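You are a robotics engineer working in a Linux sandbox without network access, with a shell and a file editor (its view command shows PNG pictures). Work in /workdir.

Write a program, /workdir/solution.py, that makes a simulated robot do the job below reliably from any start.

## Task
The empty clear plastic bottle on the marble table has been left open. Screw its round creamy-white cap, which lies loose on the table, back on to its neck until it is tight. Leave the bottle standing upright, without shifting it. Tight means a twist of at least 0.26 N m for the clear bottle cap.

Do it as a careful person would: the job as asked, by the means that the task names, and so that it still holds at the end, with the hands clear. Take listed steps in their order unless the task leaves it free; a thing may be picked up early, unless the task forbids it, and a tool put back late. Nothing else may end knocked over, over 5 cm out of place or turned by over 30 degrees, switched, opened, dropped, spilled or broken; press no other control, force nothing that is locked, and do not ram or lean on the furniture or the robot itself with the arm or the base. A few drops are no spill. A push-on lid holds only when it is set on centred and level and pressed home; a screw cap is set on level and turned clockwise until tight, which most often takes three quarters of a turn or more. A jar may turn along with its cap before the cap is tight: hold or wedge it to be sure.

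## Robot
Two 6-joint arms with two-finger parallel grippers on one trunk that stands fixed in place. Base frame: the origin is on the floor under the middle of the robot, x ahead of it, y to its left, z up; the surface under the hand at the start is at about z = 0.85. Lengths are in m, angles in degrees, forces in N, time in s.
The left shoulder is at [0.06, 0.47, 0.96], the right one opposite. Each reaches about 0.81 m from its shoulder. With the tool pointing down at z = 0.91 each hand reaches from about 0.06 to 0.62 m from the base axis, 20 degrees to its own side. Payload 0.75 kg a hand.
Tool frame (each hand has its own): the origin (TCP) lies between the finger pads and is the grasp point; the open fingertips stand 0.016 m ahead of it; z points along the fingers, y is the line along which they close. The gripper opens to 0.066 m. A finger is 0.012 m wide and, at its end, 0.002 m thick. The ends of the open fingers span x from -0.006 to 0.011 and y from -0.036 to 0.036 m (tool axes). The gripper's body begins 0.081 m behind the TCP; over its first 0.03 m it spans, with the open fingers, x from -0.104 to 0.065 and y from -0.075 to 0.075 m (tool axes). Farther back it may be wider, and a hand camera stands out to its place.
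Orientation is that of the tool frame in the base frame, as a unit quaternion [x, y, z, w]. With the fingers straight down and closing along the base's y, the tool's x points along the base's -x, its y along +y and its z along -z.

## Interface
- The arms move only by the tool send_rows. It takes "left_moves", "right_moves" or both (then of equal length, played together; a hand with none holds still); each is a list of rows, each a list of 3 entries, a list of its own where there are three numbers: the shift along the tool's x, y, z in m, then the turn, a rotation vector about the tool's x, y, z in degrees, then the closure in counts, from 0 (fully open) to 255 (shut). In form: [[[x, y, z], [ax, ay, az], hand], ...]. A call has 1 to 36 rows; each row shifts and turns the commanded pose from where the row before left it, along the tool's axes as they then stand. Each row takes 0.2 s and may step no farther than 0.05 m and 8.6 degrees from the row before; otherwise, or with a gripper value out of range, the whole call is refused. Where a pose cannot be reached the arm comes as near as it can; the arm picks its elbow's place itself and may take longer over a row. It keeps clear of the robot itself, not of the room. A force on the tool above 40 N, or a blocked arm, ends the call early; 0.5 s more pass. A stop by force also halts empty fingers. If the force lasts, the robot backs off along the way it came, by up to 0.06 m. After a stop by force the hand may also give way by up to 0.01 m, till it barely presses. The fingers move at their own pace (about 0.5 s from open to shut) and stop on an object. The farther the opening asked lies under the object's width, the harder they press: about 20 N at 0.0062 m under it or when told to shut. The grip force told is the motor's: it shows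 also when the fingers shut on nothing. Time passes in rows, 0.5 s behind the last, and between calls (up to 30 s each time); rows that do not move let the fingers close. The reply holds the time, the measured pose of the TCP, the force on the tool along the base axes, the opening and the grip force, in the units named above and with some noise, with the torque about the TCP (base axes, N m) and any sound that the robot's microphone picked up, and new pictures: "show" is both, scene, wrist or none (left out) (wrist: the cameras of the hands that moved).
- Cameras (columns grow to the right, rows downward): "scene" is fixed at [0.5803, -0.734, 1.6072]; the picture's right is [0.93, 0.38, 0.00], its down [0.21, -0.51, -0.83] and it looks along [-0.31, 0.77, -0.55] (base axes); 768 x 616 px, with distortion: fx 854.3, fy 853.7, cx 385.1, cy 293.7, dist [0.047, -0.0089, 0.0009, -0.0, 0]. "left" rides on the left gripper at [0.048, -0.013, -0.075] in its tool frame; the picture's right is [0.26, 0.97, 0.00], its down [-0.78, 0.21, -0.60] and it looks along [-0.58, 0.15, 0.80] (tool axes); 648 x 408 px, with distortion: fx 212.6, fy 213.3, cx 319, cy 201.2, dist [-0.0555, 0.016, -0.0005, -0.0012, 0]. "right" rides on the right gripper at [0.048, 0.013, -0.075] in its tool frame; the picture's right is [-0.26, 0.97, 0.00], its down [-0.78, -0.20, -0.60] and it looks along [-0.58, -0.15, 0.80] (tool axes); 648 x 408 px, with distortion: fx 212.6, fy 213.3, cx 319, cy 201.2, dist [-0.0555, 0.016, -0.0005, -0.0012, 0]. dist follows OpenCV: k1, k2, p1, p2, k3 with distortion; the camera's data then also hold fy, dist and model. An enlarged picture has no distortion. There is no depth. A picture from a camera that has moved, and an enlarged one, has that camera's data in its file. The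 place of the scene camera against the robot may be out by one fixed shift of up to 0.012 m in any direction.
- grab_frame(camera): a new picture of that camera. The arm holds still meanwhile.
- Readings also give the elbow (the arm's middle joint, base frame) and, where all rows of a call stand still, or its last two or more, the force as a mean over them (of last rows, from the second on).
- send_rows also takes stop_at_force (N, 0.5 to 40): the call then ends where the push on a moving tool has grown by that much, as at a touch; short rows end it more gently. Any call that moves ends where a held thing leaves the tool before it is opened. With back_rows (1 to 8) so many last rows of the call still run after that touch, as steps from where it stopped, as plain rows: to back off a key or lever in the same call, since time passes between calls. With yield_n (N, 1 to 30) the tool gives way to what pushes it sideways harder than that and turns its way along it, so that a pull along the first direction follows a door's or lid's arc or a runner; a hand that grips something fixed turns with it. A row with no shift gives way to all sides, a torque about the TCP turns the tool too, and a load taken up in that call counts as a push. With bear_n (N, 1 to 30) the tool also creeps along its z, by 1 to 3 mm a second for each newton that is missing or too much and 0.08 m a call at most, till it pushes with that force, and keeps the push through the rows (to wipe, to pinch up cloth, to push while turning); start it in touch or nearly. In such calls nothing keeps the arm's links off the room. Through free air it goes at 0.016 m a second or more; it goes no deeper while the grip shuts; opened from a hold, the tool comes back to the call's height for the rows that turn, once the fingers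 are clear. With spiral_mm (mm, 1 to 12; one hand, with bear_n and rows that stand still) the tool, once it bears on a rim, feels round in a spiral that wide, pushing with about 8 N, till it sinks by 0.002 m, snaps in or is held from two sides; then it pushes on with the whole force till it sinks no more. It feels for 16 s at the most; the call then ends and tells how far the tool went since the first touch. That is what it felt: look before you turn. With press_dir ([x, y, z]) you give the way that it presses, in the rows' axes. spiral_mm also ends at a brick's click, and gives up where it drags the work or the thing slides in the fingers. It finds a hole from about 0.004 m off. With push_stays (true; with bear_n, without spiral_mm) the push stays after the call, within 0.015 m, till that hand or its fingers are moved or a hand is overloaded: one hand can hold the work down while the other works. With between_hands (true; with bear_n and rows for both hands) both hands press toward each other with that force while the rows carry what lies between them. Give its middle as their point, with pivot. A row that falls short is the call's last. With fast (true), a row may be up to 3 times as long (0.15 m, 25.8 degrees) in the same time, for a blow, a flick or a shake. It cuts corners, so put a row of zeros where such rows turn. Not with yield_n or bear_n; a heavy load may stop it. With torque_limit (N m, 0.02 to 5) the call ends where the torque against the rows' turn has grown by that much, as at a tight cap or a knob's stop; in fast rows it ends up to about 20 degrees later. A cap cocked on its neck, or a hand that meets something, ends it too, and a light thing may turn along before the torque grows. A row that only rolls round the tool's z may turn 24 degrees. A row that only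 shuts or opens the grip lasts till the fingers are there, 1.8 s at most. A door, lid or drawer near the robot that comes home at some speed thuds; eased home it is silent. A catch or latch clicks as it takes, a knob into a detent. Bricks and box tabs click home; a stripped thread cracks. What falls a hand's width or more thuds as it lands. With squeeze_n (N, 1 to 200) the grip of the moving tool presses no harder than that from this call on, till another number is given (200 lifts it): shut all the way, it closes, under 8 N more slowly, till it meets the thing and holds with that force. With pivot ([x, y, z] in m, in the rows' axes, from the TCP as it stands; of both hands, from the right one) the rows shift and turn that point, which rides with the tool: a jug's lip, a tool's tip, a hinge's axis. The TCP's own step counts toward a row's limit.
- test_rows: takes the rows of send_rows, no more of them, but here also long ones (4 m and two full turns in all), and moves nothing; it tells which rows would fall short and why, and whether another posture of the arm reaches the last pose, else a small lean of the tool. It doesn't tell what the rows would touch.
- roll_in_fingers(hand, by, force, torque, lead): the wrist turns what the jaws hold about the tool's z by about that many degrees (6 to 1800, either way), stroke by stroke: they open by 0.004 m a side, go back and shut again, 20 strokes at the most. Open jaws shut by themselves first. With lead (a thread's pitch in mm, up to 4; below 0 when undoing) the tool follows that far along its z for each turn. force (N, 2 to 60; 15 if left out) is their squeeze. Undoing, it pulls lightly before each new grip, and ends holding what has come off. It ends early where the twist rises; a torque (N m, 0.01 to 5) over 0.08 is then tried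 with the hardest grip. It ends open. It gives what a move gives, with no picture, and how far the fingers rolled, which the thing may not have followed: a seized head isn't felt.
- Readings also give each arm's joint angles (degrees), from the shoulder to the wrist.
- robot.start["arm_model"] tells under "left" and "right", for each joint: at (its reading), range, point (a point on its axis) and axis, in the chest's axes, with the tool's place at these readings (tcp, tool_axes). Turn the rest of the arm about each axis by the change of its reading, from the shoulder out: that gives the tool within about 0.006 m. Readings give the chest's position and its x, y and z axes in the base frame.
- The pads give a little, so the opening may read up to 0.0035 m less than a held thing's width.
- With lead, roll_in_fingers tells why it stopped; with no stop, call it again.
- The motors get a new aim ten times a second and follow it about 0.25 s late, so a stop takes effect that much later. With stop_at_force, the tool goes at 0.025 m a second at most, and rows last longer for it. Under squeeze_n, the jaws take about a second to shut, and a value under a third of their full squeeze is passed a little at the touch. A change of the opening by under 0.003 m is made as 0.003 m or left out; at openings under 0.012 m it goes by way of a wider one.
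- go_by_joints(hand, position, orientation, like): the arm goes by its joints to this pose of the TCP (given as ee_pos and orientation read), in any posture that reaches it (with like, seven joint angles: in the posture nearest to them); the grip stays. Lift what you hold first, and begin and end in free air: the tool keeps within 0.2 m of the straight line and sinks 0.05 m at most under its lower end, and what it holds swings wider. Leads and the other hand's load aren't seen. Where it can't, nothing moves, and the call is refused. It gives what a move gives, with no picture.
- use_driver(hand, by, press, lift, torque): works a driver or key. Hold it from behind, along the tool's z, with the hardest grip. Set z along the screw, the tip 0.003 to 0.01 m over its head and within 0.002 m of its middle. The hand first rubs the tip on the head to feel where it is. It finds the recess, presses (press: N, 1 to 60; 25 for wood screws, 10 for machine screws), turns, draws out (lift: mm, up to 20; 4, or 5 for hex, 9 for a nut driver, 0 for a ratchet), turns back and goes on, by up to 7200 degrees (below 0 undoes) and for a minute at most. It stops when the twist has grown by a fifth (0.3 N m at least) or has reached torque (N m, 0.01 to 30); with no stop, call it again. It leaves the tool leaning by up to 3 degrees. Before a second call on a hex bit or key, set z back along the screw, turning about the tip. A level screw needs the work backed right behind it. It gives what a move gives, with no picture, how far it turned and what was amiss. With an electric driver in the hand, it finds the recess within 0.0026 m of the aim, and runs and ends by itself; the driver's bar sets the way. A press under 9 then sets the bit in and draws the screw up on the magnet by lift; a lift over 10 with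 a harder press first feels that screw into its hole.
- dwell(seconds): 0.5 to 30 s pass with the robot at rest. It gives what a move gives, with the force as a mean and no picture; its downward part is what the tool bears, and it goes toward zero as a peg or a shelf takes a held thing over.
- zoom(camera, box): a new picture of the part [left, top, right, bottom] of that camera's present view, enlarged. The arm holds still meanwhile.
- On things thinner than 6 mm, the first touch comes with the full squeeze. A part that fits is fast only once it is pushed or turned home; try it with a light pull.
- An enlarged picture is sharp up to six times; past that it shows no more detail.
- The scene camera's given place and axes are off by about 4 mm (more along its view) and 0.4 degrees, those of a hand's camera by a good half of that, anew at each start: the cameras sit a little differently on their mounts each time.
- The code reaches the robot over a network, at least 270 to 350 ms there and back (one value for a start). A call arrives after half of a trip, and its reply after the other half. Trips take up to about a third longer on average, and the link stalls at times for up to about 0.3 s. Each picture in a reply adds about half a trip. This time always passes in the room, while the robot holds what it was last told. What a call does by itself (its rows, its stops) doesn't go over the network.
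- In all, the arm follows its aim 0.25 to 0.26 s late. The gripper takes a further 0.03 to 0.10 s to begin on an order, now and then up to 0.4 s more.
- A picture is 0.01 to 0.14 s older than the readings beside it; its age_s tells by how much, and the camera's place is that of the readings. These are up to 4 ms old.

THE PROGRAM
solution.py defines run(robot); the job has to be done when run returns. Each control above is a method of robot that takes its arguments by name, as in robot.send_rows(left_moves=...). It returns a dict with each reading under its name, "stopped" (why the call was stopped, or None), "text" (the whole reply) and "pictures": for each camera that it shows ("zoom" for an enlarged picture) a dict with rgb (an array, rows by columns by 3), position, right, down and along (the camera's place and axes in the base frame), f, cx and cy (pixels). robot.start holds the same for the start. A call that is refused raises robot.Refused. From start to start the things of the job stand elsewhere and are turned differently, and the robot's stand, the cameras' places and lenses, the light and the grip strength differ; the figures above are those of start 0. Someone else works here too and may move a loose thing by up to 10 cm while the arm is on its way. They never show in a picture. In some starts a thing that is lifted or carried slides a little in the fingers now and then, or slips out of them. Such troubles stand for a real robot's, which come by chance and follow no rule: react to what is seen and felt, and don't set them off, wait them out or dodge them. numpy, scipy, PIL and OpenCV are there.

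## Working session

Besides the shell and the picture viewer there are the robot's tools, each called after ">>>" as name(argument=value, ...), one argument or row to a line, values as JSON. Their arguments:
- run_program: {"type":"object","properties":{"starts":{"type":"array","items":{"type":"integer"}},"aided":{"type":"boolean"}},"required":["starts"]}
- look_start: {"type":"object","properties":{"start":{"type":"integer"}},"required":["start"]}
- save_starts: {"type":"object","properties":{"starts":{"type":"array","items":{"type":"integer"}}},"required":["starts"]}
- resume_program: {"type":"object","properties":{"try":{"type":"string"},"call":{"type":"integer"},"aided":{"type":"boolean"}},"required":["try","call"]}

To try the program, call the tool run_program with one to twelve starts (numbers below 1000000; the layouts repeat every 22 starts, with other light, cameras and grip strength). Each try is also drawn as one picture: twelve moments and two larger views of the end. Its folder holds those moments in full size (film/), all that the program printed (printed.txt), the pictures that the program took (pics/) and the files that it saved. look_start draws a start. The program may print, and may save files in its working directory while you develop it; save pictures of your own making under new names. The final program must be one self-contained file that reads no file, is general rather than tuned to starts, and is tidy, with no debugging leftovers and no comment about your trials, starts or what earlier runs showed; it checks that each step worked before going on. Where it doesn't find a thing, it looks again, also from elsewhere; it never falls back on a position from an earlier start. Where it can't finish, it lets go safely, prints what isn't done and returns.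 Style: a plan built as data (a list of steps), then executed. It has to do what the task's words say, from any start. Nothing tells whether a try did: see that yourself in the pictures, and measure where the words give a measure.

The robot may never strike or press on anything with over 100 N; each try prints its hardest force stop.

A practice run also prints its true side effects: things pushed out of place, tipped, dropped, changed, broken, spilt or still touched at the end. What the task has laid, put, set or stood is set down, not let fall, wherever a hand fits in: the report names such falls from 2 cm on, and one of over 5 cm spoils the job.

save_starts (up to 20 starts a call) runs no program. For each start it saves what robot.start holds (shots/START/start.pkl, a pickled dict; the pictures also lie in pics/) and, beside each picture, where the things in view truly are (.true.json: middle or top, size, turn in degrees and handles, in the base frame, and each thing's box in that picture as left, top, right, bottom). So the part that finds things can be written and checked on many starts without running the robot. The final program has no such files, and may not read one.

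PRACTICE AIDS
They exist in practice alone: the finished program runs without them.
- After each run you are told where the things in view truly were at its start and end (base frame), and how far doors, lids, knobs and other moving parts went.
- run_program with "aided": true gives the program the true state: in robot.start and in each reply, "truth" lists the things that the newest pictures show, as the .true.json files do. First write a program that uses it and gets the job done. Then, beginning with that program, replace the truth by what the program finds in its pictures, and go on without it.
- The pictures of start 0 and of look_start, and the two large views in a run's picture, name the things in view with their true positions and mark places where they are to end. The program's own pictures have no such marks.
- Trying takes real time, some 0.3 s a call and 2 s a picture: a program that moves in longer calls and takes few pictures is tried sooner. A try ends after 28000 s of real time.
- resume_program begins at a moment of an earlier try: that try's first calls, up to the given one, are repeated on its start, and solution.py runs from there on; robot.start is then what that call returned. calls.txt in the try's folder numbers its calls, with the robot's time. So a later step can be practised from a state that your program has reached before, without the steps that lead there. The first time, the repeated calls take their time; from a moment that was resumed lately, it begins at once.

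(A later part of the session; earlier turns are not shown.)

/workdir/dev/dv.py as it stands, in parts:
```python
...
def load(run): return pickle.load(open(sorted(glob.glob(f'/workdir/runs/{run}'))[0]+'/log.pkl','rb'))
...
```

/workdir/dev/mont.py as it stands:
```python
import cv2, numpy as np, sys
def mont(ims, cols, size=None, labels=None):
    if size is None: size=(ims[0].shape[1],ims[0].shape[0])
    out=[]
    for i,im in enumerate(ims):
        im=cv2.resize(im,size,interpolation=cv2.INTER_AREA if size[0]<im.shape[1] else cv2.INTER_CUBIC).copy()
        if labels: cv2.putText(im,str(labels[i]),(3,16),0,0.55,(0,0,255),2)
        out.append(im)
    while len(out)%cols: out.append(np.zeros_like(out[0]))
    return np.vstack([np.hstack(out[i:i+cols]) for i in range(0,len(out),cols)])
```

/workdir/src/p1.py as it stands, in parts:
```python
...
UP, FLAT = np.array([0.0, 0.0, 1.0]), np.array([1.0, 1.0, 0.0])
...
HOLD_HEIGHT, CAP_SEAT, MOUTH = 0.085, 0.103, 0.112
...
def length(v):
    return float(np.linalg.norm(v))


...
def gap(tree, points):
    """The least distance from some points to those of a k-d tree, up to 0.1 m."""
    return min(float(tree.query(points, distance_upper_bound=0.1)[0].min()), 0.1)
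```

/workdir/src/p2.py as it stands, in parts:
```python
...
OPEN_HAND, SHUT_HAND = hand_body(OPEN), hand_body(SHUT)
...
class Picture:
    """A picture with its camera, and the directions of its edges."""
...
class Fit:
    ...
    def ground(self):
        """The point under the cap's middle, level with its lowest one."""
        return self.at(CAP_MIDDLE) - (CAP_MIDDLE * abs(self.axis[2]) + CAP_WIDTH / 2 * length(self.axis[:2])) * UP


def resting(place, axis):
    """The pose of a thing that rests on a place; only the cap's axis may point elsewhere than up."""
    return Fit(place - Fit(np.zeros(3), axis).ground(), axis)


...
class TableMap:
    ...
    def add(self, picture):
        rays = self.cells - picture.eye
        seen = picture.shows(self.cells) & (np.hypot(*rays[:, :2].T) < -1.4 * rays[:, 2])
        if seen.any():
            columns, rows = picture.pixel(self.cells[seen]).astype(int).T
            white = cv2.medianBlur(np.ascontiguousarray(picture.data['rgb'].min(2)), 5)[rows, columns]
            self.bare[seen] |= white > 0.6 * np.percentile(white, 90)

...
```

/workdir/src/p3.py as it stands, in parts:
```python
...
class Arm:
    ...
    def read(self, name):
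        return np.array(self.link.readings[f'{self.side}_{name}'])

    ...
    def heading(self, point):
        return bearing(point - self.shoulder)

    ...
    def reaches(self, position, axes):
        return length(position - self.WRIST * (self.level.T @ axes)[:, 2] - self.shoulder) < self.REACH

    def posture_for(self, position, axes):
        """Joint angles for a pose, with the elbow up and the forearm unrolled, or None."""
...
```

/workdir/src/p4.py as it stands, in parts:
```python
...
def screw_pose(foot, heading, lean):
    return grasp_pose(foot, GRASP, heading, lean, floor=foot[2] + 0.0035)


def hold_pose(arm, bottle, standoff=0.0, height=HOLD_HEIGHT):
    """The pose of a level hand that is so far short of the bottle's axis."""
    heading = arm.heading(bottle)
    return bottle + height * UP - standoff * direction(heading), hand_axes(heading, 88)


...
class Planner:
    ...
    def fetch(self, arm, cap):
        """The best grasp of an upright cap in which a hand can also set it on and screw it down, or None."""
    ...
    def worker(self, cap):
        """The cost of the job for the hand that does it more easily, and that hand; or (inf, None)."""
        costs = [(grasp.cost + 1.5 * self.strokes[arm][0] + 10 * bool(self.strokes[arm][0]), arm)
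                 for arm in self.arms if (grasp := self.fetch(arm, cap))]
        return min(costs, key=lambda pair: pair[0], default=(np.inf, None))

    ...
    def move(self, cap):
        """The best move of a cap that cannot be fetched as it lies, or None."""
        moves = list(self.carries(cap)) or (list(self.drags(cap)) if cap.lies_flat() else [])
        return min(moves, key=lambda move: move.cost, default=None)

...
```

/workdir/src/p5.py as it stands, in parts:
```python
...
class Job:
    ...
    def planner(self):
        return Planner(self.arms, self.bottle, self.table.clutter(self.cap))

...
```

```bash
cd /workdir; cat src/p5.py
```

```text
# ---------------------------------------------------------------- the job

THREAD = 270  # the turn from seated to tight, roughly
TWIST = 0.36  # N m beyond free running; tight is 0.26
SEARCH_CENTRES = [(0.36, 0.0), (0.56, 0.0), (0.3, 0.24), (0.3, -0.24), (0.52, 0.24), (0.52, -0.24)]
HOLDER_WAY = [(0.19, 0.2), (0.075, 0.105), (0.035, 0.1), (0.0, 0.1), (0.0, HOLD_HEIGHT)]  # standoff and height


class Job:
    def __init__(self, robot):
        self.link = Link(robot)
        self.arms = [Arm(self.link, side) for side in ('left', 'right')]
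        self.scene, self.table = Camera(self.link, 'scene'), TableMap()
        self.worker, self.holder = self.arms
        self.bottle = None          # where its foot is
        self.cap = None             # its pose when last seen out of the fingers
        self.carried = None         # its pose in the tool frame, while it is carried
        self.rest = None            # the pose in which a carried cap can be set down
        self.turned = 0.0           # how far it has been turned on the neck
        self.offset = np.zeros(3)   # the holder's true place less the one it reads
        self.hold = None            # where the holder reads the bottle's foot to be
        self.stroke = None          # lean, and first and last heading, of a stroke of the screwing
        self.neck_level = None      # the working hand's levelling over the neck

    def planner(self):
        return Planner(self.arms, self.bottle, self.table.clutter(self.cap))

    def work_with(self, arm):
        self.worker, self.holder = self.arms if arm is self.arms[0] else self.arms[::-1]
        self.offset = np.zeros(3)

    # Looking

    def confirm(self, camera, frame, thing, guess, doubt=None):
        """Fit a thing in an enlarged picture of where it is thought to be. Gives the fit or None."""
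        doubt = doubt or camera.doubt
        picture = camera.close_up(frame, guess.at(thing.middle), thing.size + 2 * doubt[0])
        fit = fit_near(picture, thing, guess, doubt, tries=6)
        DBG.fit(picture, thing, fit, camera.name)  #DBG
        return fit if fit.score > thing.sure else None

    def search(self, camera, thing, centre, reach=0.13):
        """Look for a thing on the table round a centre. Gives the fit or None."""
        frame = camera.frame()
        self.table.add(frame)
        if not frame.shows(centre + np.vstack([np.zeros(3), np.eye(3), -np.eye(3)]) * reach / 2).any():
            return None
        picture = camera.close_up(frame, centre + thing.middle * UP, reach + thing.size)
        fits = [refine(picture, thing, pose, camera.doubt, 1.0)
                for pose in likely_poses(picture, thing, centre, reach, 12)]
        DBG('search', thing.name, camera.name, centre, [(round(f.score, 2), round(tilt_of(f.axis))) for f in sorted(fits, key=lambda f: -f.score)][:6])  #DBG
        for fit in sorted(fits, key=lambda fit: -fit.score)[:2]:
            if fit.score > 0.6 * thing.sure and (found := self.confirm(camera, frame, thing, fit)):
                return found
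        return None

    def find(self, thing, last_seen):
        """How a thing rests on the table: by the fixed camera, or else by a hand's camera from above."""
        centres = [np.array([x, y, TABLE]) for x, y in SEARCH_CENTRES]
        if last_seen is not None:
            centres = [np.r_[last_seen[:2], TABLE], *sorted(centres, key=lambda c: length(c - last_seen))]
        for centre in centres:
            if fit := self.search(self.scene, thing, centre):
                place, ray = fit.settled().ground(), fit.foot - self.scene.frame().eye
                return resting(place + ray * (TABLE - place[2]) / ray[2], fit.settled().axis)
        for centre in centres:
            arm = min(self.arms, key=lambda a: length(a.shoulder - centre))
            self.travel(arm, *arm.leaning(centre + 0.27 * UP - 0.13 * direction(arm.heading(centre))))
            fit = self.search(arm.camera, thing, centre)
            self.park(arm)
            if fit:
                return resting(np.r_[fit.settled().ground()[:2], TABLE], fit.settled().axis)
        raise Failed(f'the {thing.name} is nowhere to be seen')

    def view_bottle(self, doubt, hidden=None):
        """Look at the bottle from above, and note where it is; this also levels the working hand."""
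        arm, guess = self.worker, Fit(self.bottle, UP)
        picture = arm.camera.close_up(arm.camera.frame(), guess.at(BOTTLE.middle), BOTTLE.size + 2 * doubt[0])
        if hidden is not None:
            picture.hide(hidden.points(CAP_BODY))
        fit = fit_near(picture, BOTTLE, guess, doubt, tries=8)
        DBG.fit(picture, BOTTLE, fit, 'view')  #DBG
        if fit.score < BOTTLE.sure * (1 if hidden is None else 0.7):
            raise Failed('the bottle is not where it was', resume='clear the view')
        tcp, correction = arm.pose()[0], upright(fit.axis)
        arm.level = correction @ arm.level
        self.bottle = tcp + correction @ (fit.foot - tcp)

    def view_holder(self, doubt):
        """See how far the holder truly stands from where it reads, against the bottle; this also levels it."""
        arm, (position, axes) = self.worker, self.holder.pose()
        guess, opening = position + self.offset, self.holder.read('width')
        fingers = guess + np.vstack([finger_points(opening, side, (0, 10, 20, 35)) for side in (1, -1)]) @ axes.T
        poses = Planner.views(arm, self.bottle, fingers, guess + OPEN_HAND @ axes.T)
        pictures, feet = [], []
        for pose in sorted(poses, key=lambda pose: length(arm.posture(*pose) - arm.joints())):
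            self.travel(arm, *pose)
            self.view_bottle((0.003, 0.003, 1.0))
            pictures.append(arm.camera.close_up(arm.camera.frame(), guess, 0.05 + doubt))
            feet.append(self.bottle)
        self.bottle = np.mean(feet, 0)
        for picture, foot in zip(pictures, feet):
            picture.eye, picture.contrast = picture.eye + self.bottle - foot, 0.4
        seen, seen_axes, score = fit_fingers(pictures, guess, axes, opening, doubt)
        DBG.fingers(pictures, seen, seen_axes, opening, score, position, axes)  #DBG
        if score < 0.33:
            raise Failed('the holding hand is not to be seen beside the bottle')
        self.holder.level = seen_axes @ axes.T @ self.holder.level
        self.offset = seen - position
        self.hold = self.bottle - self.offset

    def sight_cap(self):
        """See from the working hand where the cap lies. Gives how far that is from where it was thought to be."""
        arm, before = self.worker, self.cap
        self.travel(arm, *arm.facing_down_on(before.ground() + 0.03 * UP, 0.17))
        fit = self.search(arm.camera, CAP, before.ground(), reach=0.045)
        if not fit or fit.settled().axis @ before.axis < 0.9:
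            raise Failed('the cap is not where it was', resume='clear the view')
        self.cap = fit.settled()
        return self.cap.ground() - before.ground()

    def view_cap(self, doubt):
        """Look at the cap from close by, and note where it is. Gives the fit or None."""
        camera = self.worker.camera
        fit = self.confirm(camera, camera.frame(), NEAR_CAP, self.cap, doubt)
        if fit:
            self.cap = fit.settled()
        return fit

    def view_carried(self):
        """See how the cap lies in the fingers. Gives its pose in the base frame."""
        arm = self.worker
        self.check_grip()
        position, axes = arm.pose()
        guess, frame = Fit(position + axes @ self.carried.foot, axes @ self.carried.axis), arm.camera.frame()
        fit = (self.confirm(arm.camera, frame, NEAR_CAP, guess, (0.002, 0.002, 3.0))
               or self.confirm(arm.camera, frame, NEAR_CAP, guess, (0.005, 0.005, 8.0)) or guess)
        self.carried = Fit(axes.T @ (fit.foot - position), axes.T @ fit.axis)
        DBG('carried', self.carried.at(0.008), np.degrees(np.arcsin(self.carried.axis[:2])))  #DBG
        return fit

    def view_neck(self):
        """See the neck under the carried cap. Gives the way from the middle of the mouth to that of the cap's rim."""
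        cap, camera, guess = self.view_carried(), self.worker.camera, Fit(self.bottle, UP)
        picture = camera.close_up(camera.frame(), guess.at(NECK.middle), NECK.size)
        picture.hide(cap.points(CAP_BODY))
        fit = fit_near(picture, NECK, guess, (0.003, 0.001, 0.5), tries=8)
        DBG.fit(picture, NECK, fit, 'neck')  #DBG
        if fit.score < NECK.sure:
            raise Failed('the neck is not to be seen under the cap')
        self.bottle = fit.at(CAP_SEAT) - CAP_SEAT * UP
        miss = cap.at(CAP_MIDDLE) - self.bottle - (MOUTH + CAP_MIDDLE) * UP
        DBG.truth(f'miss {(miss * 1000).round(1)} piv {np.degrees(np.arcsin(self.carried.axis[0])):.0f} ')  #DBG
        return miss

    def has_cap(self):
        return self.worker.closure == 255 and abs(self.worker.read('width') - CAP_WIDTH) < 0.003

    def check_grip(self):
        if not self.has_cap():
            raise Failed('the cap is not in the fingers', resume='clear the view')

    # Moving about

    def rise(self, arm, height=0.2):
        position, axes = arm.pose()
        if position[2] < TABLE + height - 0.01:
            arm.slide(*arm.nearest(np.r_[position[:2], TABLE + height], axes))

    def travel(self, arm, position, axes):
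        """Swing a hand to a pose: by a higher way, if the direct one passes near the bottle or the other arm."""
        other, = (a for a in self.arms if a is not arm)
        things = [other.body(other.joints()) + self.offset * (other is self.holder)]
        obstacles = cKDTree(np.vstack(things + ([] if self.bottle is None else [self.bottle + BOTTLE_SKIN])))
        for height in (0, 0.16, 0.19, 0.23, 0.27):
            start, end = (arm.nearest(np.r_[p[:2], max(p[2], TABLE + height)], a) if height else (p, a)
                          for p, a in (arm.pose(), (position, axes)))
            way = np.linspace(arm.posture(*start) if height else arm.joints(), arm.posture(*end), 16)
            gaps = [gap(obstacles, arm.body(joints)) for joints in way]
            if min(gaps) > min(0.018, 0.8 * gaps[0], 0.8 * gaps[-1]):
                break
        DBG('travel', arm.side, height, np.round([gaps[0], min(gaps), gaps[-1]], 3))  #DBG
        if height:
            self.rise(arm, height)
        arm.swing(*end)
        if end[0][2] > position[2]:
            arm.slide(position, axes)

    def park(self, arm):
        """Take a hand that is in free air up and out to its own side."""
        self.rise(arm)
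        self.travel(arm, *arm.leaning(np.array([0.24, 0.6 * arm.shoulder[1], TABLE + 0.27])))

    def over(self, position, axes):
        """The pose from which the working hand comes down to one on the table."""
        return self.worker.nearest(position + 0.15 * UP - 0.05 * axes[:, 2] * FLAT, axes)

    def holder_way(self):
        return [hold_pose(self.holder, self.hold, *stage) for stage in HOLDER_WAY]

    def release_bottle(self):
        """If the holder is at the bottle: stop pressing, open, and back out along the fingers."""
        holder = self.holder
        position, axes = holder.pose()
        if tilt_of(-axes[:, 2]) > 75 and position[2] < TABLE + 0.14:
            if holder.closure:
                for _ in range(4):
                    if holder.read('contact_force')[2] > 2:
                        holder.shift(0.004 * UP)
                        DBG.truth(f'unload {holder.pose()[0]} {holder.read("contact_force")}')  #DBG
                holder.grip(OPEN)
                DBG.truth(f'holder open {holder.pose()[0]} {holder.read("contact_force")}')  #DBG
            axes = holder.pose()[1]
            position = position + 0.01 * UP
            holder.go(position, axes, across=0.004, along=0.006, angle=3.0)
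            DBG.truth(f'holder up {holder.pose()[0]} {holder.read("contact_force")}')  #DBG
            holder.slide(position - 0.07 * axes[:, 2] + 0.01 * UP, axes, step=0.012)
            holder.slide(position - 0.14 * axes[:, 2] + 0.07 * UP, axes)

    # Handling the cap

    def take_cap(self, grasp):
        """Come down on the cap by sight, pinch it and lift it."""
        arm = self.worker
        position, axes = pinch_pose(self.cap, grasp.heading, grasp.lean)
        self.travel(arm, *self.over(position, axes))
        for distance, doubt in ((0.04, (0.005, 0.005, 2.5)), (0.018, (0.002, 0.002, 2.0))):
            arm.slide(*arm.nearest(position - distance * (axes[:, 2] - 0.3 * UP), axes))
            if not self.view_cap(doubt):
                raise Failed('the cap is not where it was')
            position, axes = pinch_pose(self.cap, grasp.heading, grasp.lean)
        arm.go(position, axes, step=0.008, across=0.0015, along=0.003, angle=1.5)
        if self.cap.lies_flat():
            arm.press(seconds=1.6)
        DBG.truth('before pick')  #DBG
        arm.grip(SHUT)
        DBG.truth(f'picked {arm.read("width")} {arm.read("grip_force")}')  #DBG
        self.check_grip()
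        position, axes = self.rest = arm.pose()
        self.carried = Fit(axes.T @ (self.cap.foot - position), axes.T @ self.cap.axis)
        arm.slide(*arm.nearest(position + 0.03 * UP, axes))
        DBG.truth('lifted')  #DBG
        self.view_carried()

    def put_cap_down(self):
        """Empty the working hand: a cap that it carries is set down on the table."""
        arm = self.worker
        if self.carried and self.has_cap():
            position, axes = self.rest
            self.rise(arm, 0.15)
            self.travel(arm, *self.over(position, axes))
            arm.slide(*arm.nearest(position + 0.025 * UP, axes))
            arm.go(position + 0.012 * UP, axes, step=0.008, across=0.004, along=0.004, angle=2.0)
            arm.press(seconds=3)
            DBG.truth('set down')  #DBG
            arm.grip(OPEN)
            DBG.truth('opened')  #DBG
            arm.slide(*arm.nearest(arm.pose()[0] + 0.04 * UP, axes), step=0.01)
            DBG.truth('off')  #DBG
        elif arm.closure:
            arm.grip(OPEN)
        self.carried = None

    def drag_cap(self, axes, way):
        """Set the shut fingers on the cap and draw it along."""
        arm = self.worker
        arm.grip(SHUT, squeeze=10)
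        self.travel(arm, *self.over(self.cap.ground(), axes))
        for height, doubt in ((0.04, (0.004, 0.004, 2.0)), (0.024, (0.002, 0.002, 2.0))):
            arm.slide(*arm.nearest(self.cap.ground() + height * UP - axes @ FINGERTIP, axes), step=0.012)
            if not self.view_cap(doubt):
                raise Failed('the cap is not where it was')
        arm.go(self.cap.ground() + 0.022 * UP - axes @ FINGERTIP, axes, step=0.008, across=0.003, along=0.003, angle=2.0)
        arm.press(seconds=2.4)
        DBG.truth('on top')  #DBG
        arm.slide(arm.pose()[0] + way, axes, step=0.005, **arm.lightly_down())
        DBG.truth('drawn')  #DBG

    def move_cap(self, move):
        self.work_with(move.arm)
        start = self.cap.ground()
        if min(length(place - self.bottle) for place in (start, move.result.ground())) < 0.14:
            self.survey_bottle()
        error = self.sight_cap()
        if move.setting is None:
            self.drag_cap(move.grasp, move.result.ground() - start)
        else:
            self.take_cap(move.grasp)
            self.cap = Fit(move.result.foot + error, move.result.axis)
            self.rest = pinch_pose(self.cap, move.setting.heading, move.setting.lean)

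    def carry_lean(self):
        return np.degrees(np.arctan2(-self.carried.axis[0], -self.carried.axis[2]))

    def carry_pose(self, foot):
        """The pose that holds the carried cap level at a place."""
        for more in range(0, 40, 2):
            axes = hand_axes(self.worker.heading(self.bottle), self.carry_lean() + more)
            position = foot + CAP_MIDDLE * UP - axes @ self.carried.at(CAP_MIDDLE)
            if self.worker.reaches(position, axes):
                break
        return position, axes

    def take_seated_cap(self, heading, lean):
        """Come down round the cap on the neck and shut the fingers."""
        arm = self.worker
        arm.slide(*screw_pose(self.cap.foot + 0.016 * UP, heading, lean))
        fit = self.view_cap((0.002, 0.002, 2.0))
        if not fit or tilt_of(fit.axis) > 8:
            raise Failed('the cap does not sit level on the neck')
        arm.go(*screw_pose(self.cap.foot, heading, lean), step=0.008, across=0.001, along=0.0015, angle=1.0)
        DBG.truth('before regrip')  #DBG
        arm.grip(SHUT)
        if not self.has_cap():
            raise Failed('the fingers did not get the cap on the neck')

    def leave_seated_cap(self):
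        arm = self.worker
        arm.grip(AJAR)
        position, axes = arm.pose()
        arm.slide(*arm.nearest(position + 0.016 * UP, axes))

    # The steps

    def clear_view(self):
        self.put_cap_down()
        self.rise(self.worker)
        self.release_bottle()
        for arm in (self.worker, self.holder):
            self.park(arm)

    def find_things(self):
        self.bottle = self.find(BOTTLE, self.bottle).foot
        self.cap = self.find(CAP, self.cap and self.cap.foot)

    def choose_hands(self):
        """Give the cap to the hand that has it easier; if neither can fetch it as it lies, move it first."""
        for _ in range(5):
            planner = self.planner()
            cost, arm = planner.worker(self.cap)
            DBG('hands', cost, arm and arm.side, self.cap.ground(), self.cap.axis)  #DBG
            if arm:
                self.stroke = planner.strokes[arm]
                return self.work_with(arm)
            if not any(planner.strokes.values()):
                raise Failed('the bottle stands where the two hands cannot both reach it')
            move = planner.move(self.cap)
            if move is None:
                break
            DBG('move', move.cost, move.arm.side, move.grasp, move.setting, move.result.ground(), move.result.axis)  #DBG
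            self.move_cap(move)
            self.clear_view()
            self.find_things()
        raise Failed('neither hand can get at the cap')

    def survey_bottle(self):
        for height, doubt in ((0.21, (0.01, 0.006, 3.0)), (0.17, (0.003, 0.003, 1.0))):
            self.travel(self.worker, *self.worker.leaning(self.bottle + height * UP))
            self.view_bottle(doubt)

    def measure_neck(self):
        """Find the neck against the hand's roll axis: views from two sides cancel the camera's own error."""
        arm, rows, places, levels = self.worker, [], [], []
        for roll in roll_range(arm):
            self.travel(arm, *arm.leaning(self.bottle + 0.15 * UP, roll))
            self.view_bottle((0.003, 0.002, 1.0))
            rows.append(np.c_[np.eye(3), -arm.pose()[1][:, :2]])
            places.append(self.bottle)
            levels.append(arm.level)
        solution = np.linalg.lstsq(np.vstack(rows), np.concatenate(places), rcond=None)[0]
        self.bottle = solution[:3]
        arm.camera.shift[:2] += solution[3:]
        DBG('neck', solution, turn_vector(levels[0]), turn_vector(levels[1]))  #DBG
        arm.level = self.neck_level = Rotation.from_matrix(np.array(levels)).mean().as_matrix()

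    def line_up_holder(self):
        """Bring the holder up to the bottle by sight, note its way there, and take it out of the way again."""
        holder, self.hold = self.holder, self.bottle
        holder.level = np.eye(3)
        self.travel(holder, *self.holder_way()[0])
        holder.slide(*self.holder_way()[1])
        self.view_holder(0.01)
        holder.go(*self.holder_way()[2], step=0.012, across=0.002, along=0.004, angle=1.5)
        self.view_holder(0.003)
        for pose in self.holder_way()[1::-1]:
            holder.slide(*pose)
        self.park(holder)

    def pick_cap(self):
        self.put_cap_down()
        self.rise(self.worker, 0.15)
        self.sight_cap()
        grasp = self.planner().fetch(self.worker, self.cap)
        DBG('grasp', grasp and np.round([grasp.cost, grasp.heading, grasp.lean], 1), round(self.worker.heading(self.cap.foot)))  #DBG
        if not grasp:
            raise Failed(f'the {self.worker.side} hand cannot get at the cap', resume='clear the view')
        self.take_cap(grasp)

    def carry_cap(self):
        self.rise(self.worker, 0.14)
        DBG.truth('up')  #DBG
        self.travel(self.worker, *self.carry_pose(lookout(self.worker, self.bottle, self.carry_lean())))
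        DBG.truth('over')  #DBG
        self.view_bottle((0.004, 0.004, 1.5), hidden=self.view_carried())
        if length((self.bottle - self.hold - self.offset) * FLAT) > 0.016:
            raise Failed('the bottle is not where it was')

    def hold_bottle(self):
        holder, (far, near, close, astride, there) = self.holder, self.holder_way()
        self.travel(holder, *far)
        holder.slide(*near)
        holder.go(*close, step=0.012, across=0.002, along=0.004, angle=1.5)
        self.view_bottle((0.004, 0.004, 1.5), hidden=self.view_carried())
        holder.go(*astride, step=0.01, across=0.002, along=0.003, angle=1.5)
        holder.go(*there, step=0.005, across=0.0015, along=0.003, angle=1.2)
        DBG.truth('before grip')  #DBG
        width = holder.grip(SHUT, squeeze=5)
        DBG.truth(f'light grip {width}')  #DBG
        if not 0.043 < width < 0.062:
            raise Failed('the fingers did not get the bottle by its shoulder')
        holder.grip(SHUT, squeeze=20)
        holder.send([holder.aim] * 8, bear_n=4, press_dir=[1, 0, 0], push_stays=True)
        DBG.truth(f'pressed {holder.read("width")} {holder.pose()[0]} {holder.read("contact_force")}')  #DBG

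    def set_cap_on(self):
        """Centre the cap over the mouth by sight and lower it; where it stays on the rim, feel for the way on."""
        arm = self.worker
        self.view_bottle((0.004, 0.004, 1.5), hidden=self.view_carried())
        for _ in range(5):
            position, axes = self.carry_pose(self.bottle + (MOUTH + 0.004) * UP)
            for _ in range(4):
                arm.go(position, axes, step=0.01)
                miss = self.view_neck()
                position = arm.pose()[0] - miss + 0.004 * UP
                if length(miss[:2]) < 0.0012:
                    break
            arm.slide(position - 0.009 * UP, axes, step=0.002)
            DBG('down')  #DBG
            miss = self.view_neck()
            if miss[2] < -0.003:
                arm.press(seconds=2.4)
            elif length(miss[:2]) < 0.0035:
                DBG('spiral')  #DBG
                arm.press(seconds=2, spiral_mm=3)
            if self.view_neck()[2] < CAP_SEAT - MOUTH + 0.003:
                position, axes = arm.pose()
                self.cap, self.carried, self.turned = Fit(position + axes @ self.carried.foot, UP), None, 0.0
                DBG.truth('released')  #DBG
                return
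            arm.slide(position + 0.005 * UP, axes, step=0.005)
        raise Failed('the cap does not go over the neck')

    def screw_cap(self):
        arm, free, twists = self.worker, [], [0.0]
        self.leave_seated_cap()
        arm.level = self.neck_level
        lean, first, last = self.stroke
        DBG('stroke', lean, first, last)  #DBG
        while self.turned < 3 * THREAD:
            self.take_seated_cap(first, lean)
            left, tight = first - last, False
            while left > 3 and not tight:
                if free and (self.turned > THREAD - 45 or twists[-1] > 0.12):
                    angle, torque = arm.twist(4, GRASP, bear_n=4)
                else:
                    angle, torque = arm.twist(min(left, 24), GRASP, bear_n=4, torque_limit=0.25)
                    free.append(torque)
                left, self.turned = left - max(angle, 2), self.turned + angle
                twists.append(torque - min(np.median(free), 0.2))
                tight = np.mean(twists[-2:]) > TWIST or twists[-1] > TWIST + 0.12
                DBG.truth(f'turned {self.turned:.0f} torque {torque:.2f} twist {twists[-1]:.2f} holder {self.holder.read("wrist_torque")[2]}')  #DBG
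            self.leave_seated_cap()
            if tight:
                if self.turned < THREAD - 70:
                    raise Failed('the cap jams before it is home')
                return
        raise Failed('the cap does not get tight')

    def let_go(self):
        arm = self.worker
        arm.grip(OPEN)
        position, axes = arm.pose()
        arm.slide(*arm.nearest(position - 0.04 * axes[:, 2], axes))
        DBG.truth('worker up')  #DBG
        self.release_bottle()
        DBG.truth('holder out')  #DBG

    def check_result(self):
        fit = self.view_cap((0.004, 0.003, 2.0))
        if not fit or tilt_of(fit.axis) > 8:
            raise Failed('the cap is not to be seen level on the upright bottle')

    def withdraw(self):
        self.clear_view()
        DBG.truth('end')  #DBG


# ---------------------------------------------------------------- the plan

@dataclass(frozen=True)
class Step:
    name: str
    action: Callable
    resume: str  # the step to go on from if this one fails


PLAN = [
    Step('clear the view', Job.clear_view, resume='clear the view'),
    Step('find the bottle and the cap', Job.find_things, resume='clear the view'),
    Step('choose the hands', Job.choose_hands, resume='clear the view'),
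    Step('look the bottle over', Job.survey_bottle, resume='clear the view'),
    Step('measure the neck', Job.measure_neck, resume='clear the view'),
    Step('line up the holding hand', Job.line_up_holder, resume='clear the view'),
    Step('pick up the cap', Job.pick_cap, resume='pick up the cap'),
    Step('carry the cap to the bottle', Job.carry_cap, resume='clear the view'),
    Step('hold the bottle', Job.hold_bottle, resume='clear the view'),
    Step('set the cap on the neck', Job.set_cap_on, resume='clear the view'),
    Step('screw the cap tight', Job.screw_cap, resume='screw the cap tight'),
    Step('let go', Job.let_go, resume='let go'),
    Step('check the result', Job.check_result, resume='check the result'),
    Step('withdraw the hands', Job.withdraw, resume='withdraw the hands'),
]
```

```bash
cd /workdir; cat src/hook.py src/x1.py; cat dev/mk; cat dev/mc.py; cat dev/dv.py; cat dev/sm.py; cat dev/lg; ls dev shots runs | head -150
```

```text
import pickle as _pk, time as _time
np.set_printoptions(precision=4, suppress=True, linewidth=220)
class _Dbg:
    def __init__(s): s.f=open('log.txt','w'); s.log=[]; s.T={}; s.link=None; s.fits=[]; s.base=0
    def __call__(s,*a): print(f'[{s.base+len(s.log)-1}]',*a,file=s.f,flush=True)
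    def rec(s,name,kw,r):
        for o in r.get('truth',[]) or []:
            if 'clear' in o['name']: s.T[o['name']]=o
        keep={k:v for k,v in r.items() if k not in('truth',)}
        s.log.append(dict(name=name,kw=kw,reply=keep,truth=dict(s.T),state={k:v for k,v in s.link.readings.items() if k not in('text','truth','arm_model','pictures')}))
        ex=[l for l in r['text'].split('\n') if not l.startswith(('left_','right_','chest','time')) and 'joints allow' not in l and 'f, cx' not in l and l!='taken' and 'stopped in' not in l and 'stops so far' not in l]
        if ex or r['stopped']: s('  #',name,r['stopped'],ex)
    def tr(s):
        return ' '.join(f"{k[-3:]}{o['centre']} y{o['yaw']} t{o['tilt']}" for k,o in sorted(s.T.items()))
    def truth(s,msg): s('T',msg,s.tr())
    def fit(s,p,thing,fit,tag):
        o=s.T.get('clear bottle' if thing.name=='bottle' else 'clear bottle cap'); e=''
        if o: e=((fit.at(0.056 if thing.name=='bottle' else 0.008)-o['centre'])*1000).round(1)
        s('fit',thing.name,tag,round(fit.score,2),fit.foot,np.degrees(fit.axis[:2]).round(1),e)
        F=facing(fit.foot,fit.axis,p.eye); s.fits.append((len(s.log)-1,f'{thing.name} {fit.score:.2f}',p.pixel(fit.foot+thing.edges(F@(p.eye-fit.foot))[:,:3]@F),dict(eye=p.eye,axes=p.axes,foot=fit.foot,axis=fit.axis)))
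    def fingers(s,ps,a,A,w,sc,p,R):
        s('fingers',round(sc,2),(R.T@(a-p)*1000).round(1),turn_vector(R.T@A).round(1))
        for q in ps:
            i=[k for k,e in enumerate(s.log) if any(d is q.data for d in (e['reply'].get('pictures') or {}).values())][0]
            s.fits.append((i,f'fingers {sc:.2f}',q.pixel(a+finger_edges(A.T@(q.eye-a),w)[:,:3]@A.T),dict(eye=q.eye,axes=q.axes,p=a,R=A,w=w)))
    def save(s):
        for e in s.log:
            for d in (e['reply'].get('pictures') or {}).values():
                if 'rgb' in d: d['jpg']=cv2.imencode('.jpg',d.pop('rgb'),[cv2.IMWRITE_JPEG_QUALITY,97])[1]
        _pk.dump(s.log,open('log.pkl','wb')); _pk.dump(s.fits,open('fits.pkl','wb'))
    def keep(s,job,name):
        d=dict(job={k:v for k,v in job.__dict__.items() if k not in('link','arms','scene','worker','holder')},worker=job.worker.side,T=s.T,call=s.base+len(s.log)-1,readings={k:v for k,v in job.link.readings.items() if k!='pictures'},
               arms=[({k:v for k,v in a.__dict__.items() if k not in('link','camera')},a.camera.shift) for a in job.arms])
        d['job']={k:(('Fit',v.foot,v.axis) if isinstance(v,Fit) else v) for k,v in d['job'].items()}
        _pk.dump(d,open(name+'.pkl','wb')); s('KEEP',name)
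    def restore(s,robot,path=None):
        if path is None:
            import glob
            def miss(p):
                r=_pk.load(open(p,'rb'))['readings']; return sum(np.abs(np.array(r[k])-robot.start[k]).sum() for k in('left_joint angles','right_joint angles','time_s'))
            path=min([p for p in glob.glob('/workdir/runs/*/k*.pkl') if p.split('/')[3]>'022'],key=miss); print(path,miss(path))
        d=_pk.load(open(path,'rb')); job=Job(robot); s.base=d['call']; s.T={**d['T'],**s.T}; job.link.readings={**d['readings'],**job.link.readings}
        job.__dict__.update({k:(Fit(*v[1:]) if isinstance(v,tuple) and v and isinstance(v[0],str) else v) for k,v in d['job'].items()})
        for a,(x,sh) in zip(job.arms,d['arms']): a.__dict__.update(x); a.camera.shift=sh
        job.worker,job.holder=job.arms if d['worker']=='left' else job.arms[::-1]
        return job
DBG=_Dbg()
_init,_call=Link.__init__,Link.call
def _i(s,robot): _init(s,robot); DBG.link=s; DBG.rec('start',{},{**robot.start,'pictures':{}})
def _c(s,control,**kw): r=_call(s,control,**kw); DBG.rec(control,kw,r); return r
Link.__init__,Link.call=_i,_c
def run(robot):
    job=Job(robot); names=[s.name for s in PLAN]; i=0; n=0
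    try:
        while i<len(PLAN):
            st=PLAN[i]; DBG('==',st.name,job.link.readings['time_s'])
            try:
                st.action(job); DBG.keep(job,f'k{i}'); i+=1
            except (Failed,robot.Refused) as e:
                DBG('FAILED',e); DBG.truth(''); print('FAILED',st.name,':',e); n+=1
                if n>3: break
                i=names.index(getattr(e,'resume',None) or st.resume)
    finally: DBG.save()
#!/bin/bash
cd /workdir; cat src/p1.py src/p2.py src/p3.py src/p4.py src/p5.py src/hook.py src/${1}.py > solution.py; python -c "import ast;ast.parse(open('solution.py').read())" && wc -l solution.py
from dv import *
import json
for f in 'p1 p2 p3 p4'.split(): exec(open(f'src/{f}.py').read())
class D:
    def __call__(s,*a): s.last=a
DBG=D()
class R: pass
lay={}
for d in glob.glob('shots/*'):
    n=int(d.split('/')[1]); T=json.load(open(d+'/pics/000_scene.true.json')); T=T if isinstance(T,list) else T.get('things',T)
    g={o['name']:np.array(o['centre']) for o in T}; lay.setdefault(n%22,(g['clear bottle']*[1,1,0]+[0,0,.85],g['clear bottle cap']*[1,1,0]+[0,0,.85]))
r=R(); r.start=pickle.load(open('shots/3/start.pkl','rb')); job=Job(r); rng=np.random.default_rng(int(sys.argv[1]))
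def go(b,c):
    job.bottle,job.cap=b,c; x=job.share_out(c); w=job.worker.side; l=job.stroke()
    return ('direct' if x<60 else 'bad'),float(np.round(x)),w,l and l[0],np.round(job.working_grasp(c,.008) or 0).tolist()
if sys.argv[1]=='0':
    for n in sorted(lay): t=time.time(); print(n,lay[n][0][:2],lay[n][1][:2],go(*lay[n]),round(time.time()-t,1))
else:
    N=0;bad=[];costs=[]
    while N<int(sys.argv[2]):
        b,c=[v.copy() for v in lay[rng.integers(22)]]; a=rng.uniform(0,6.283); v=rng.uniform(.04,.1)*np.array([np.cos(a),np.sin(a),0]); k=rng.integers(2)
        if k: b+=v
        else: c+=v
        if length(b-c)<0.075 or b[0]<0.25 or b[0]>0.47 or c[0]>0.54: continue
        N+=1; x=go(b,c)
        if x[0]!='direct': print(k,b[:2],c[:2],round(length(b-c),3),x)
        else: costs.append(x[1])
    print(np.percentile(costs,[10,50,75,90,99]))
import pickle,glob,sys,time
sys.path.insert(0,'/workdir/dev')
import numpy as np, cv2
from mont import mont
np.set_printoptions(precision=4,suppress=True,linewidth=200)
def load(run): return pickle.load(open(sorted(glob.glob(f'/workdir/runs/{run}'))[0]+'/log.pkl','rb'))
def pic(L,i): return list(L[i]['reply']['pictures'].values())[0]
def zooms(L): return [i for i,e in enumerate(L) if e['name']=='zoom']
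def tB(e): return np.array(e['truth']['clear bottle']['centre'])-[0,0,0.056]
def tC(e): return np.array(e['truth']['clear bottle cap']['centre'])-[0,0,0.008]
def draw(v,pts,size=380,enh=True,pad=15):
    u=v.pixel(pts); H,W=v.grey.shape; lo=np.clip(u.min(0)-pad,0,[W-20,H-20]).astype(int); hi=np.clip(u.max(0)+pad,lo+20,[W,H]).astype(int)
    im=cv2.cvtColor(np.clip(128+700*(v.grey-cv2.GaussianBlur(v.grey,(0,0),8)),0,255).astype(np.uint8),8) if enh else v.data['rgb'][...,::-1]
    im=im[lo[1]:hi[1],lo[0]:hi[0]]; S=size/max(im.shape[:2])
    im=cv2.resize(np.ascontiguousarray(im),None,fx=S,fy=S,interpolation=cv2.INTER_CUBIC)
    for p in np.clip((u-lo+.5)*S-.5,-999,9999): cv2.circle(im,(int(p[0]*16),int(p[1]*16)),16,(0,0,255),-1,cv2.LINE_AA,4)
    c=np.zeros((size+1,size+1,3),np.uint8); c[:im.shape[0],:im.shape[1]]=im; return c
SS=(1,2,3,4,5,7,10,14,15,20)
import sys,glob,re,pickle,numpy as np
for d in sorted(glob.glob(f'/workdir/runs/{sys.argv[1]}*'),key=lambda d:int(d.split('start')[1])):
    try: T=open(d+'/log.txt').read().split('\n')
    except Exception: continue
    def tr(l):
        m=re.search(r'tle\[(.*?)\] y(\S+) t(\d+) cap\[(.*?)\] y(\S+) t(\d+)',l)
        return (np.array(eval(m[1])),float(m[2]),int(m[3]),np.array(eval(m[4])),float(m[5]),int(m[6])) if m else None
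    o=[d.split('/')[-1]]; b0=None; y0=None; tw=[]
    for l in T:
        t=tr(l); w=l.split()
        if ' fingers ' in l: o.append('F'+w[2])
        if 'T before grip' in l and t: b0=t[0]
        if 'light grip' in l: o.append(f'w{float(w[4])*1000:.0f}')
        if ' grasp ' in l: o.append('g'+','.join(re.findall(r'-?\d+',l.split('grasp')[1].replace('. ',' ').replace('.]',']'))[:1]+re.findall(r'(\d+)\. ?\]',l)))
        if 'T set down' in l: o.append('SETDOWN')
        if ' travel ' in l and w[3]!='0': o.append('^'+w[3])
        if 'T miss' in l and t: m=np.array(l.split('miss [')[1].split(']')[0].split(),float); o.append(f'({np.hypot(*m[:2]):.1f},{m[2]:.0f})'); piv=l.split('piv')[1].split()[0]
        if l.endswith('] down'): o.append('v')
        if l.endswith('] spiral'): o.append('@')
        if 'left the tool' in l: o.append('!!LEFT'+w[0])
        if 'T hover' in l and t: o.append('hov'+str(((t[3]-t[0]-[0,0,.068])*1000).round().astype(int).tolist()).replace(' ','')+f't{t[5]}')
        if 0 and 'T down' in l or 0 and 'T spiral' in l: o.append(f'{w[2][0]}{float(w[3])*1000:.0f}'+(f'/{(t[3][2]-t[0][2])*1000+48:.0f}t{t[5]}' if t else ''))
        if 'T released' in l and t: y0=t[4]-t[1]; o.append(f'rel t{t[5]} p{piv}')
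        if ' stroke ' in l: o.append('lean'+w[2])
        if 'T turned' in l: tw.append((w[3],w[7]))
        if 'FAILED' in l: o.append('!!'+l.split('FAILED')[1][:45]+'|')
        if 'passed its limit' in l: o.append('!!FORCE'+w[0])
        if 'out of reach' in l: o.append('!!REACH'+w[0])
        if 'T worker up' in l and t and b0 is not None: o.append(f'sh{np.linalg.norm(t[0]-b0)*1000:.0f}')
        if 'T end' in l:
            o.append(f'turned {tw[-1][0] if tw else None} tw {[x[1] for x in tw[-3:]]}'.replace("'",''))
            if t and y0 is not None: o.append(f'true {(y0-t[4]+t[1])%360:.0f} z{t[3][2]} t{t[2]} sh{np.linalg.norm(t[0]-b0)*1000:.0f}')
    print(' '.join(o))
#!/bin/bash
cd /workdir; d=runs/$1; [ -d $d ] || d=$(ls -d runs/${1}* | tail -1); echo $d; cat $d/log.txt | sed 's/  */ /g; s/, {}//g'
dev:
an1.py
an10.py
an10b.py
an11.py
an11b.py
an12.py
an13.py
an14.py
an15.py
an16.py
an17.py
an18.py
an19.py
an2.py
an20.py
an3.py
an4.py
an5.py
an6.py
an7.py
an8.py
an9.py
c1.py
c2.py
ds.py
dv.py
e1.py
e2.py
e3.py
e4.py
e5.py
e6.py
e7.py
fits.py
idx.py
kin.py
lg
lib0.py
lib1.py
mc.py
mk
mont.py
p4_staged.py
patch1.py
patch2.py
show.py
show2.py
sights.py
sm.py
t1.py
v29
vis0.py
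vis1.py
vis2.py

runs:
003_start0
004_start0
005_start0
006_start0
007_start0
008_start0
009_start0
010_start1
010_start10
010_start14
010_start15
010_start2
010_start20
010_start3
010_start4
010_start5
010_start7
011_start3
012_start4
013_start0
014_start0
015_start0
016_start0
017_start0
018_start0
019_start0
020_start0
021_start1
021_start2
021_start20
022_start1
022_start2
022_start20
022_start3
022_start4
022_start5
023_start1
024_start1
025_start4
026_start16
026_start18
026_start2
026_start3
026_start4
026_start5
027_start18
028_start18
028_start4
028_start6
028_start7
028_start8
028_start9
029_start0
029_start10
029_start11
029_start12
029_start13
029_start14
029_start15
029_start17
029_start19
029_start20
029_start21
029_start8
030_start0
031_start0

shots:
0
1
10
11
12
13
14
15
16
17
18
19
2
20
21
22
23
24
25
26
27
28
29
3
30
```

```bash
cd /workdir; ls shots | wc -l; cat > dev/mc.py <<'EOF'
from dv import *
import json
for f in 'p1 p2 p3 p4 p5'.split(): exec(open(f'src/{f}.py').read())
class D:
    def __call__(s,*a): s.last=a
DBG=D()
class R: pass
lay={};st={}
for d in sorted(glob.glob('shots/*'),key=lambda d:int(d.split('/')[1])):
    n=int(d.split('/')[1]); T=json.load(open(d+'/pics/000_scene.true.json')); T=T if isinstance(T,list) else T.get('things',T)
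    g={o['name']:np.array(o['centre']) for o in T}; lay.setdefault(n%22,(g['clear bottle']*[1,1,0]+[0,0,.85],g['clear bottle cap']*[1,1,0]+[0,0,.85])); st.setdefault(n%22,d)
rng=np.random.default_rng(int(sys.argv[1]))
def mkjob(n):
    r=R(); r.start=pickle.load(open(st[n]+'/start.pkl','rb')); job=Job(r); data=r.start['pictures']['scene']
    job.table.add(Picture(data,np.array(data['position']),np.array([data['right'],data['down'],data['along']])))
    return job
def go(job,b,c,axis=UP):
    job.bottle,job.cap=b,resting(c,axis); p=job.planner(); x,arm=p.worker(job.cap)
    if arm: g=p.fetch(arm,job.cap); return 'direct',round(x),arm.side,np.round(p.strokes[arm]).tolist(),np.round([g.cost,g.heading,g.lean]).tolist()
    if not any(p.strokes.values()): return ('unreachable',)
    m=p.move(job.cap)
    if m is None: return ('none',)
    return ('drag' if m.setting is None else 'carry',round(m.cost),m.arm.side,m.result.ground()[:2],m.result.axis,*([np.round([g.cost,g.heading,g.lean]).tolist() for g in(m.grasp,m.setting)] if m.setting else []))
if __name__=='__main__':
  if sys.argv[1]=='0':
    for n in sorted(lay): t=time.time(); job=mkjob(n); print(n,lay[n][0][:2],lay[n][1][:2],job.table.bare.sum(),go(job,*lay[n]),round(time.time()-t,1))
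  else:
    N=0;bad=[];costs=[]
    while N<int(sys.argv[2]):
        n=rng.integers(22); b,c=[v.copy() for v in lay[n]]; a=rng.uniform(0,6.283); v=rng.uniform(.06,.1)*np.array([np.cos(a),np.sin(a),0]); k=rng.integers(2)
        if k: b+=v
        else: c+=v
        if length(b-c)<0.07 or b[0]<0.25 or b[0]>0.47 or c[0]>0.54: continue
        N+=1; t=time.time(); x=go(mkjob(n),b,c)
        if x[0]!='direct': print(n,k,b[:2],c[:2],round(length(b-c),3),x,round(time.time()-t,1))
        else: costs.append(x[1])
    print(np.percentile(costs,[10,50,75,90,99]))
EOF
python dev/mc.py 0
```

```text
40
0 [0.27  0.092] [0.47 0.06] 1798 ('direct', 4, 'left', [0.0, 104.0, -56.0], [4.0, -45.0, 3.0]) 0.2
1 [ 0.268 -0.018] [ 0.47 -0.04] 2760 ('direct', 6, 'right', [0.0, 60.0, -100.0], [6.0, 46.0, 6.0]) 0.0
2 [ 0.288 -0.084] [0.47 0.06] 2727 ('direct', 28, 'right', [0.0, 54.0, -106.0], [28.0, 62.0, 27.0]) 0.2
3 [ 0.425 -0.131] [ 0.52 -0.04] 2426 ('direct', 26, 'right', [0.0, 38.0, -122.0], [26.0, 43.0, 15.0]) 0.1
4 [0.365 0.073] [0.47 0.06] 2022 ('direct', 10, 'left', [0.0, 113.0, -47.0], [10.0, -45.0, 3.0]) 0.2
5 [ 0.354 -0.072] [ 0.47 -0.04] 2727 ('direct', 6, 'right', [0.0, 49.0, -111.0], [6.0, 46.0, 6.0]) 0.1
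6 [0.372 0.06 ] [0.52 0.01] 2208 ('direct', 22, 'left', [0.0, 112.0, -48.0], [22.0, -45.0, 21.0]) 0.2
7 [ 0.313 -0.14 ] [ 0.52 -0.04] 2623 ('direct', 15, 'right', [0.0, 48.0, -112.0], [15.0, 43.0, 15.0]) 0.1
8 [ 0.251 -0.014] [0.47 0.01] 1950 ('direct', 26, 'left', [0.0, 97.0, -63.0], [26.0, -48.0, 12.0]) 0.1
9 [ 0.281 -0.053] [0.47 0.06] 1806 ('direct', 27, 'right', [0.0, 57.0, -103.0], [27.0, 52.0, 27.0]) 0.4
10 [0.357 0.051] [0.47 0.01] 2160 ('direct', 13, 'left', [0.0, 110.0, -50.0], [13.0, -58.0, 12.0]) 0.2
11 [ 0.354 -0.112] [ 0.47 -0.04] 2437 ('direct', 6, 'right', [0.0, 46.0, -114.0], [6.0, 46.0, 6.0]) 0.1
12 [0.287 0.007] [0.47 0.06] 2724 ('direct', 4, 'left', [0.0, 101.0, -59.0], [4.0, -45.0, 3.0]) 0.0
13 [0.336 0.031] [0.52 0.01] 2087 ('direct', 22, 'left', [0.0, 107.0, -53.0], [22.0, -45.0, 21.0]) 0.3
14 [ 0.326 -0.063] [0.52 0.01] 2230 ('direct', 60, 'right', [0.0, 52.0, -108.0], [60.0, 56.0, 27.0]) 0.2
15 [ 0.306 -0.032] [0.47 0.01] 3265 ('direct', 18, 'right', [0.0, 56.0, -104.0], [18.0, 49.0, 18.0]) 0.4
16 [ 0.402 -0.127] [0.47 0.01] 2081 ('direct', 22, 'right', [0.0, 40.0, -120.0], [22.0, 70.0, 18.0]) 0.1
17 [ 0.338 -0.158] [ 0.52 -0.04] 1253 ('direct', 15, 'right', [0.0, 43.0, -117.0], [15.0, 43.0, 15.0]) 0.1
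18 [ 0.402 -0.084] [0.47 0.06] 2402 ('direct', 43, 'right', [0.0, 43.0, -117.0], [43.0, 62.0, 27.0]) 0.1
19 [0.302 0.01 ] [0.47 0.01] 2008 ('direct', 14, 'left', [0.0, 103.0, -57.0], [14.0, -38.0, 12.0]) 0.0
20 [0.395 0.004] [0.47 0.11] 4028 ('unreachable',) 0.5
21 [ 0.412 -0.172] [ 0.52 -0.04] 1360 ('direct', 29, 'right', [0.0, 35.0, -125.0], [29.0, 43.0, 15.0]) 0.1
```

```bash
cd /workdir; cat > dev/t2.py <<'EOF'
import sys; sys.argv=['',0]
exec(open('dev/mc.py').read().split("if __name__")[0])
job=mkjob(20); b,c=lay[20]; job.bottle,job.cap=b,resting(c,UP); p=job.planner(); print(p.strokes)
for worker,holder in (job.arms,job.arms[::-1]):
    position,axes=hold_pose(holder,b); print(worker.side,holder.posture_for(position,axes), holder.reaches(position,axes))
    holding=cKDTree(position+OPEN_HAND@axes.T); seat,heading=b+CAP_SEAT*UP,worker.heading(b)
    for lean in range(2,40,4):
        o=[]
        for mid in (0,-15,15,-30,30):
            poses=[screw_pose(seat,heading-s,lean) for s in np.linspace(mid-40,mid+40,9)]
            o.append((all(worker.reaches(at+.016*UP,ax) for at,ax in poses), round(min(gap(holding,at+OPEN_HAND@ax.T) for at,ax in poses),3)))
        print(lean,o)
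EOF
python dev/t2.py; grep -n "def stroke" -A22 dev/v29/p4.py; grep -h stroke runs/029*/log.txt runs/028*/log.txt runs/026*/log.txt
```

```text
{<__main__.Arm object at 0x7f91414b42f0>: None, <__main__.Arm object at 0x7f915a76cb90>: None}
left [ 54.7496  31.1734 113.2295   0.0099 -52.3587  -0.049 ] True
2 [(False, 0.005), (False, 0.005), (False, 0.006), (False, 0.005), (False, 0.007)]
6 [(False, 0.006), (False, 0.003), (False, 0.003), (False, 0.003), (False, 0.007)]
10 [(False, 0.004), (False, 0.004), (False, 0.006), (False, 0.004), (False, 0.008)]
14 [(True, 0.006), (False, 0.002), (False, 0.002), (False, 0.002), (False, 0.009)]
18 [(True, 0.004), (True, 0.004), (True, 0.005), (False, 0.004), (False, 0.01)]
22 [(True, 0.006), (True, 0.003), (True, 0.003), (False, 0.003), (False, 0.012)]
26 [(True, 0.004), (True, 0.001), (True, 0.005), (True, 0.003), (True, 0.013)]
30 [(True, 0.005), (True, 0.002), (True, 0.005), (True, 0.003), (True, 0.013)]
34 [(True, 0.005), (True, 0.002), (True, 0.007), (True, 0.002), (True, 0.013)]
38 [(True, 0.004), (True, 0.002), (True, 0.008), (True, 0.002), (True, 0.014)]
right [ 54.296   30.4506 114.8089  -0.0017 -53.2146  -0.0541] True
2 [(False, 0.005), (False, 0.006), (False, 0.005), (False, 0.007), (False, 0.005)]
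6 [(False, 0.006), (False, 0.003), (False, 0.003), (False, 0.007), (False, 0.003)]
10 [(False, 0.004), (False, 0.006), (False, 0.004), (False, 0.008), (False, 0.004)]
14 [(True, 0.006), (False, 0.002), (False, 0.002), (False, 0.009), (False, 0.002)]
18 [(True, 0.004), (True, 0.005), (True, 0.004), (False, 0.01), (False, 0.004)]
22 [(True, 0.006), (True, 0.003), (True, 0.003), (False, 0.012), (False, 0.003)]
26 [(True, 0.004), (True, 0.005), (True, 0.001), (False, 0.013), (False, 0.003)]
30 [(True, 0.005), (True, 0.005), (True, 0.002), (True, 0.013), (True, 0.003)]
34 [(True, 0.005), (True, 0.007), (True, 0.002), (True, 0.013), (True, 0.002)]
38 [(True, 0.004), (True, 0.008), (True, 0.002), (True, 0.014), (True, 0.002)]
307:    def stroke(self):
308-        """Lean, and first and last heading, of a stroke: a roll, or a leaning hand's swing round the neck."""
309-        arm, above = self.worker, self.bottle + (CAP_SEAT + 0.016) * UP
310-        for lean in range(0, 50, 2):
311-            ends = arm.heading(above) - np.array((-40, 40) if lean else self.roll_range())
312-            if all(arm.reaches(*grasp_pose(above, heading, lean)) for heading in ends):
313-                return lean, *ends
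314-        return None
315-
316-    def take_seated_cap(self, heading, lean):
317-        """Come down round the cap on the neck and shut the fingers."""
318-        arm = self.worker
319-        arm.slide(*grasp_pose(self.cap + 0.016 * UP, heading, lean))
320-        fit = self.view_cap((0.002, 0.002, 2.0))
321-        if not fit or tilt_of(fit.axis) > 8:
322-            raise Failed('the cap does not sit level on the neck', resume='find the cap')
323-        arm.go(*grasp_pose(self.cap, heading, lean), step=0.008, across=0.001, along=0.0015, angle=1.0)
324-        DBG.truth('before regrip')  #DBG
325-        arm.grip(SHUT)
326-        self.check_grip()
327-
328-    def leave_seated_cap(self):
329-        arm = self.worker
[115] stroke 0 104.63882431136884 -55.36117568863117
[118] stroke 0 111.19582777239279 -48.80417222760721
[122] stroke 0 45.62481526627013 -114.37518473372987
[117] stroke 0 102.01051260758855 -57.98948739241145
[136] stroke 0 110.61520140433575 -49.38479859566424
[161] stroke 0 47.914540922560874 -112.08545907743913
[120] stroke 0 42.83123871177477 -117.16876128822523
[131] stroke 0 111.8628742250875 -48.13712577491251
[240] stroke 6 -19.67084108546004 -99.67084108546004
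[113] stroke 0 96.08525570362673 -63.91474429637327
[138] stroke 8 -15.417739165092428 -95.41773916509243
[101] stroke 0 112.45816662478104 -47.54183337521896
[110] stroke 0 113.10963026158055 -46.89036973841946
[104] stroke 0 47.12958469615154 -112.87041530384846
[99] stroke 0 56.53878763877123 -103.46121236122877
[130] stroke 0 40.01489799394369 -119.98510200605631
[99] stroke 0 53.09004189339431 -106.9099581066057
[126] stroke 0 37.17060868811101 -122.829391311889
[127] stroke 0 112.94901761535257 -47.050982384647426
[93] stroke 0 47.792611239569275 -112.20738876043072
```

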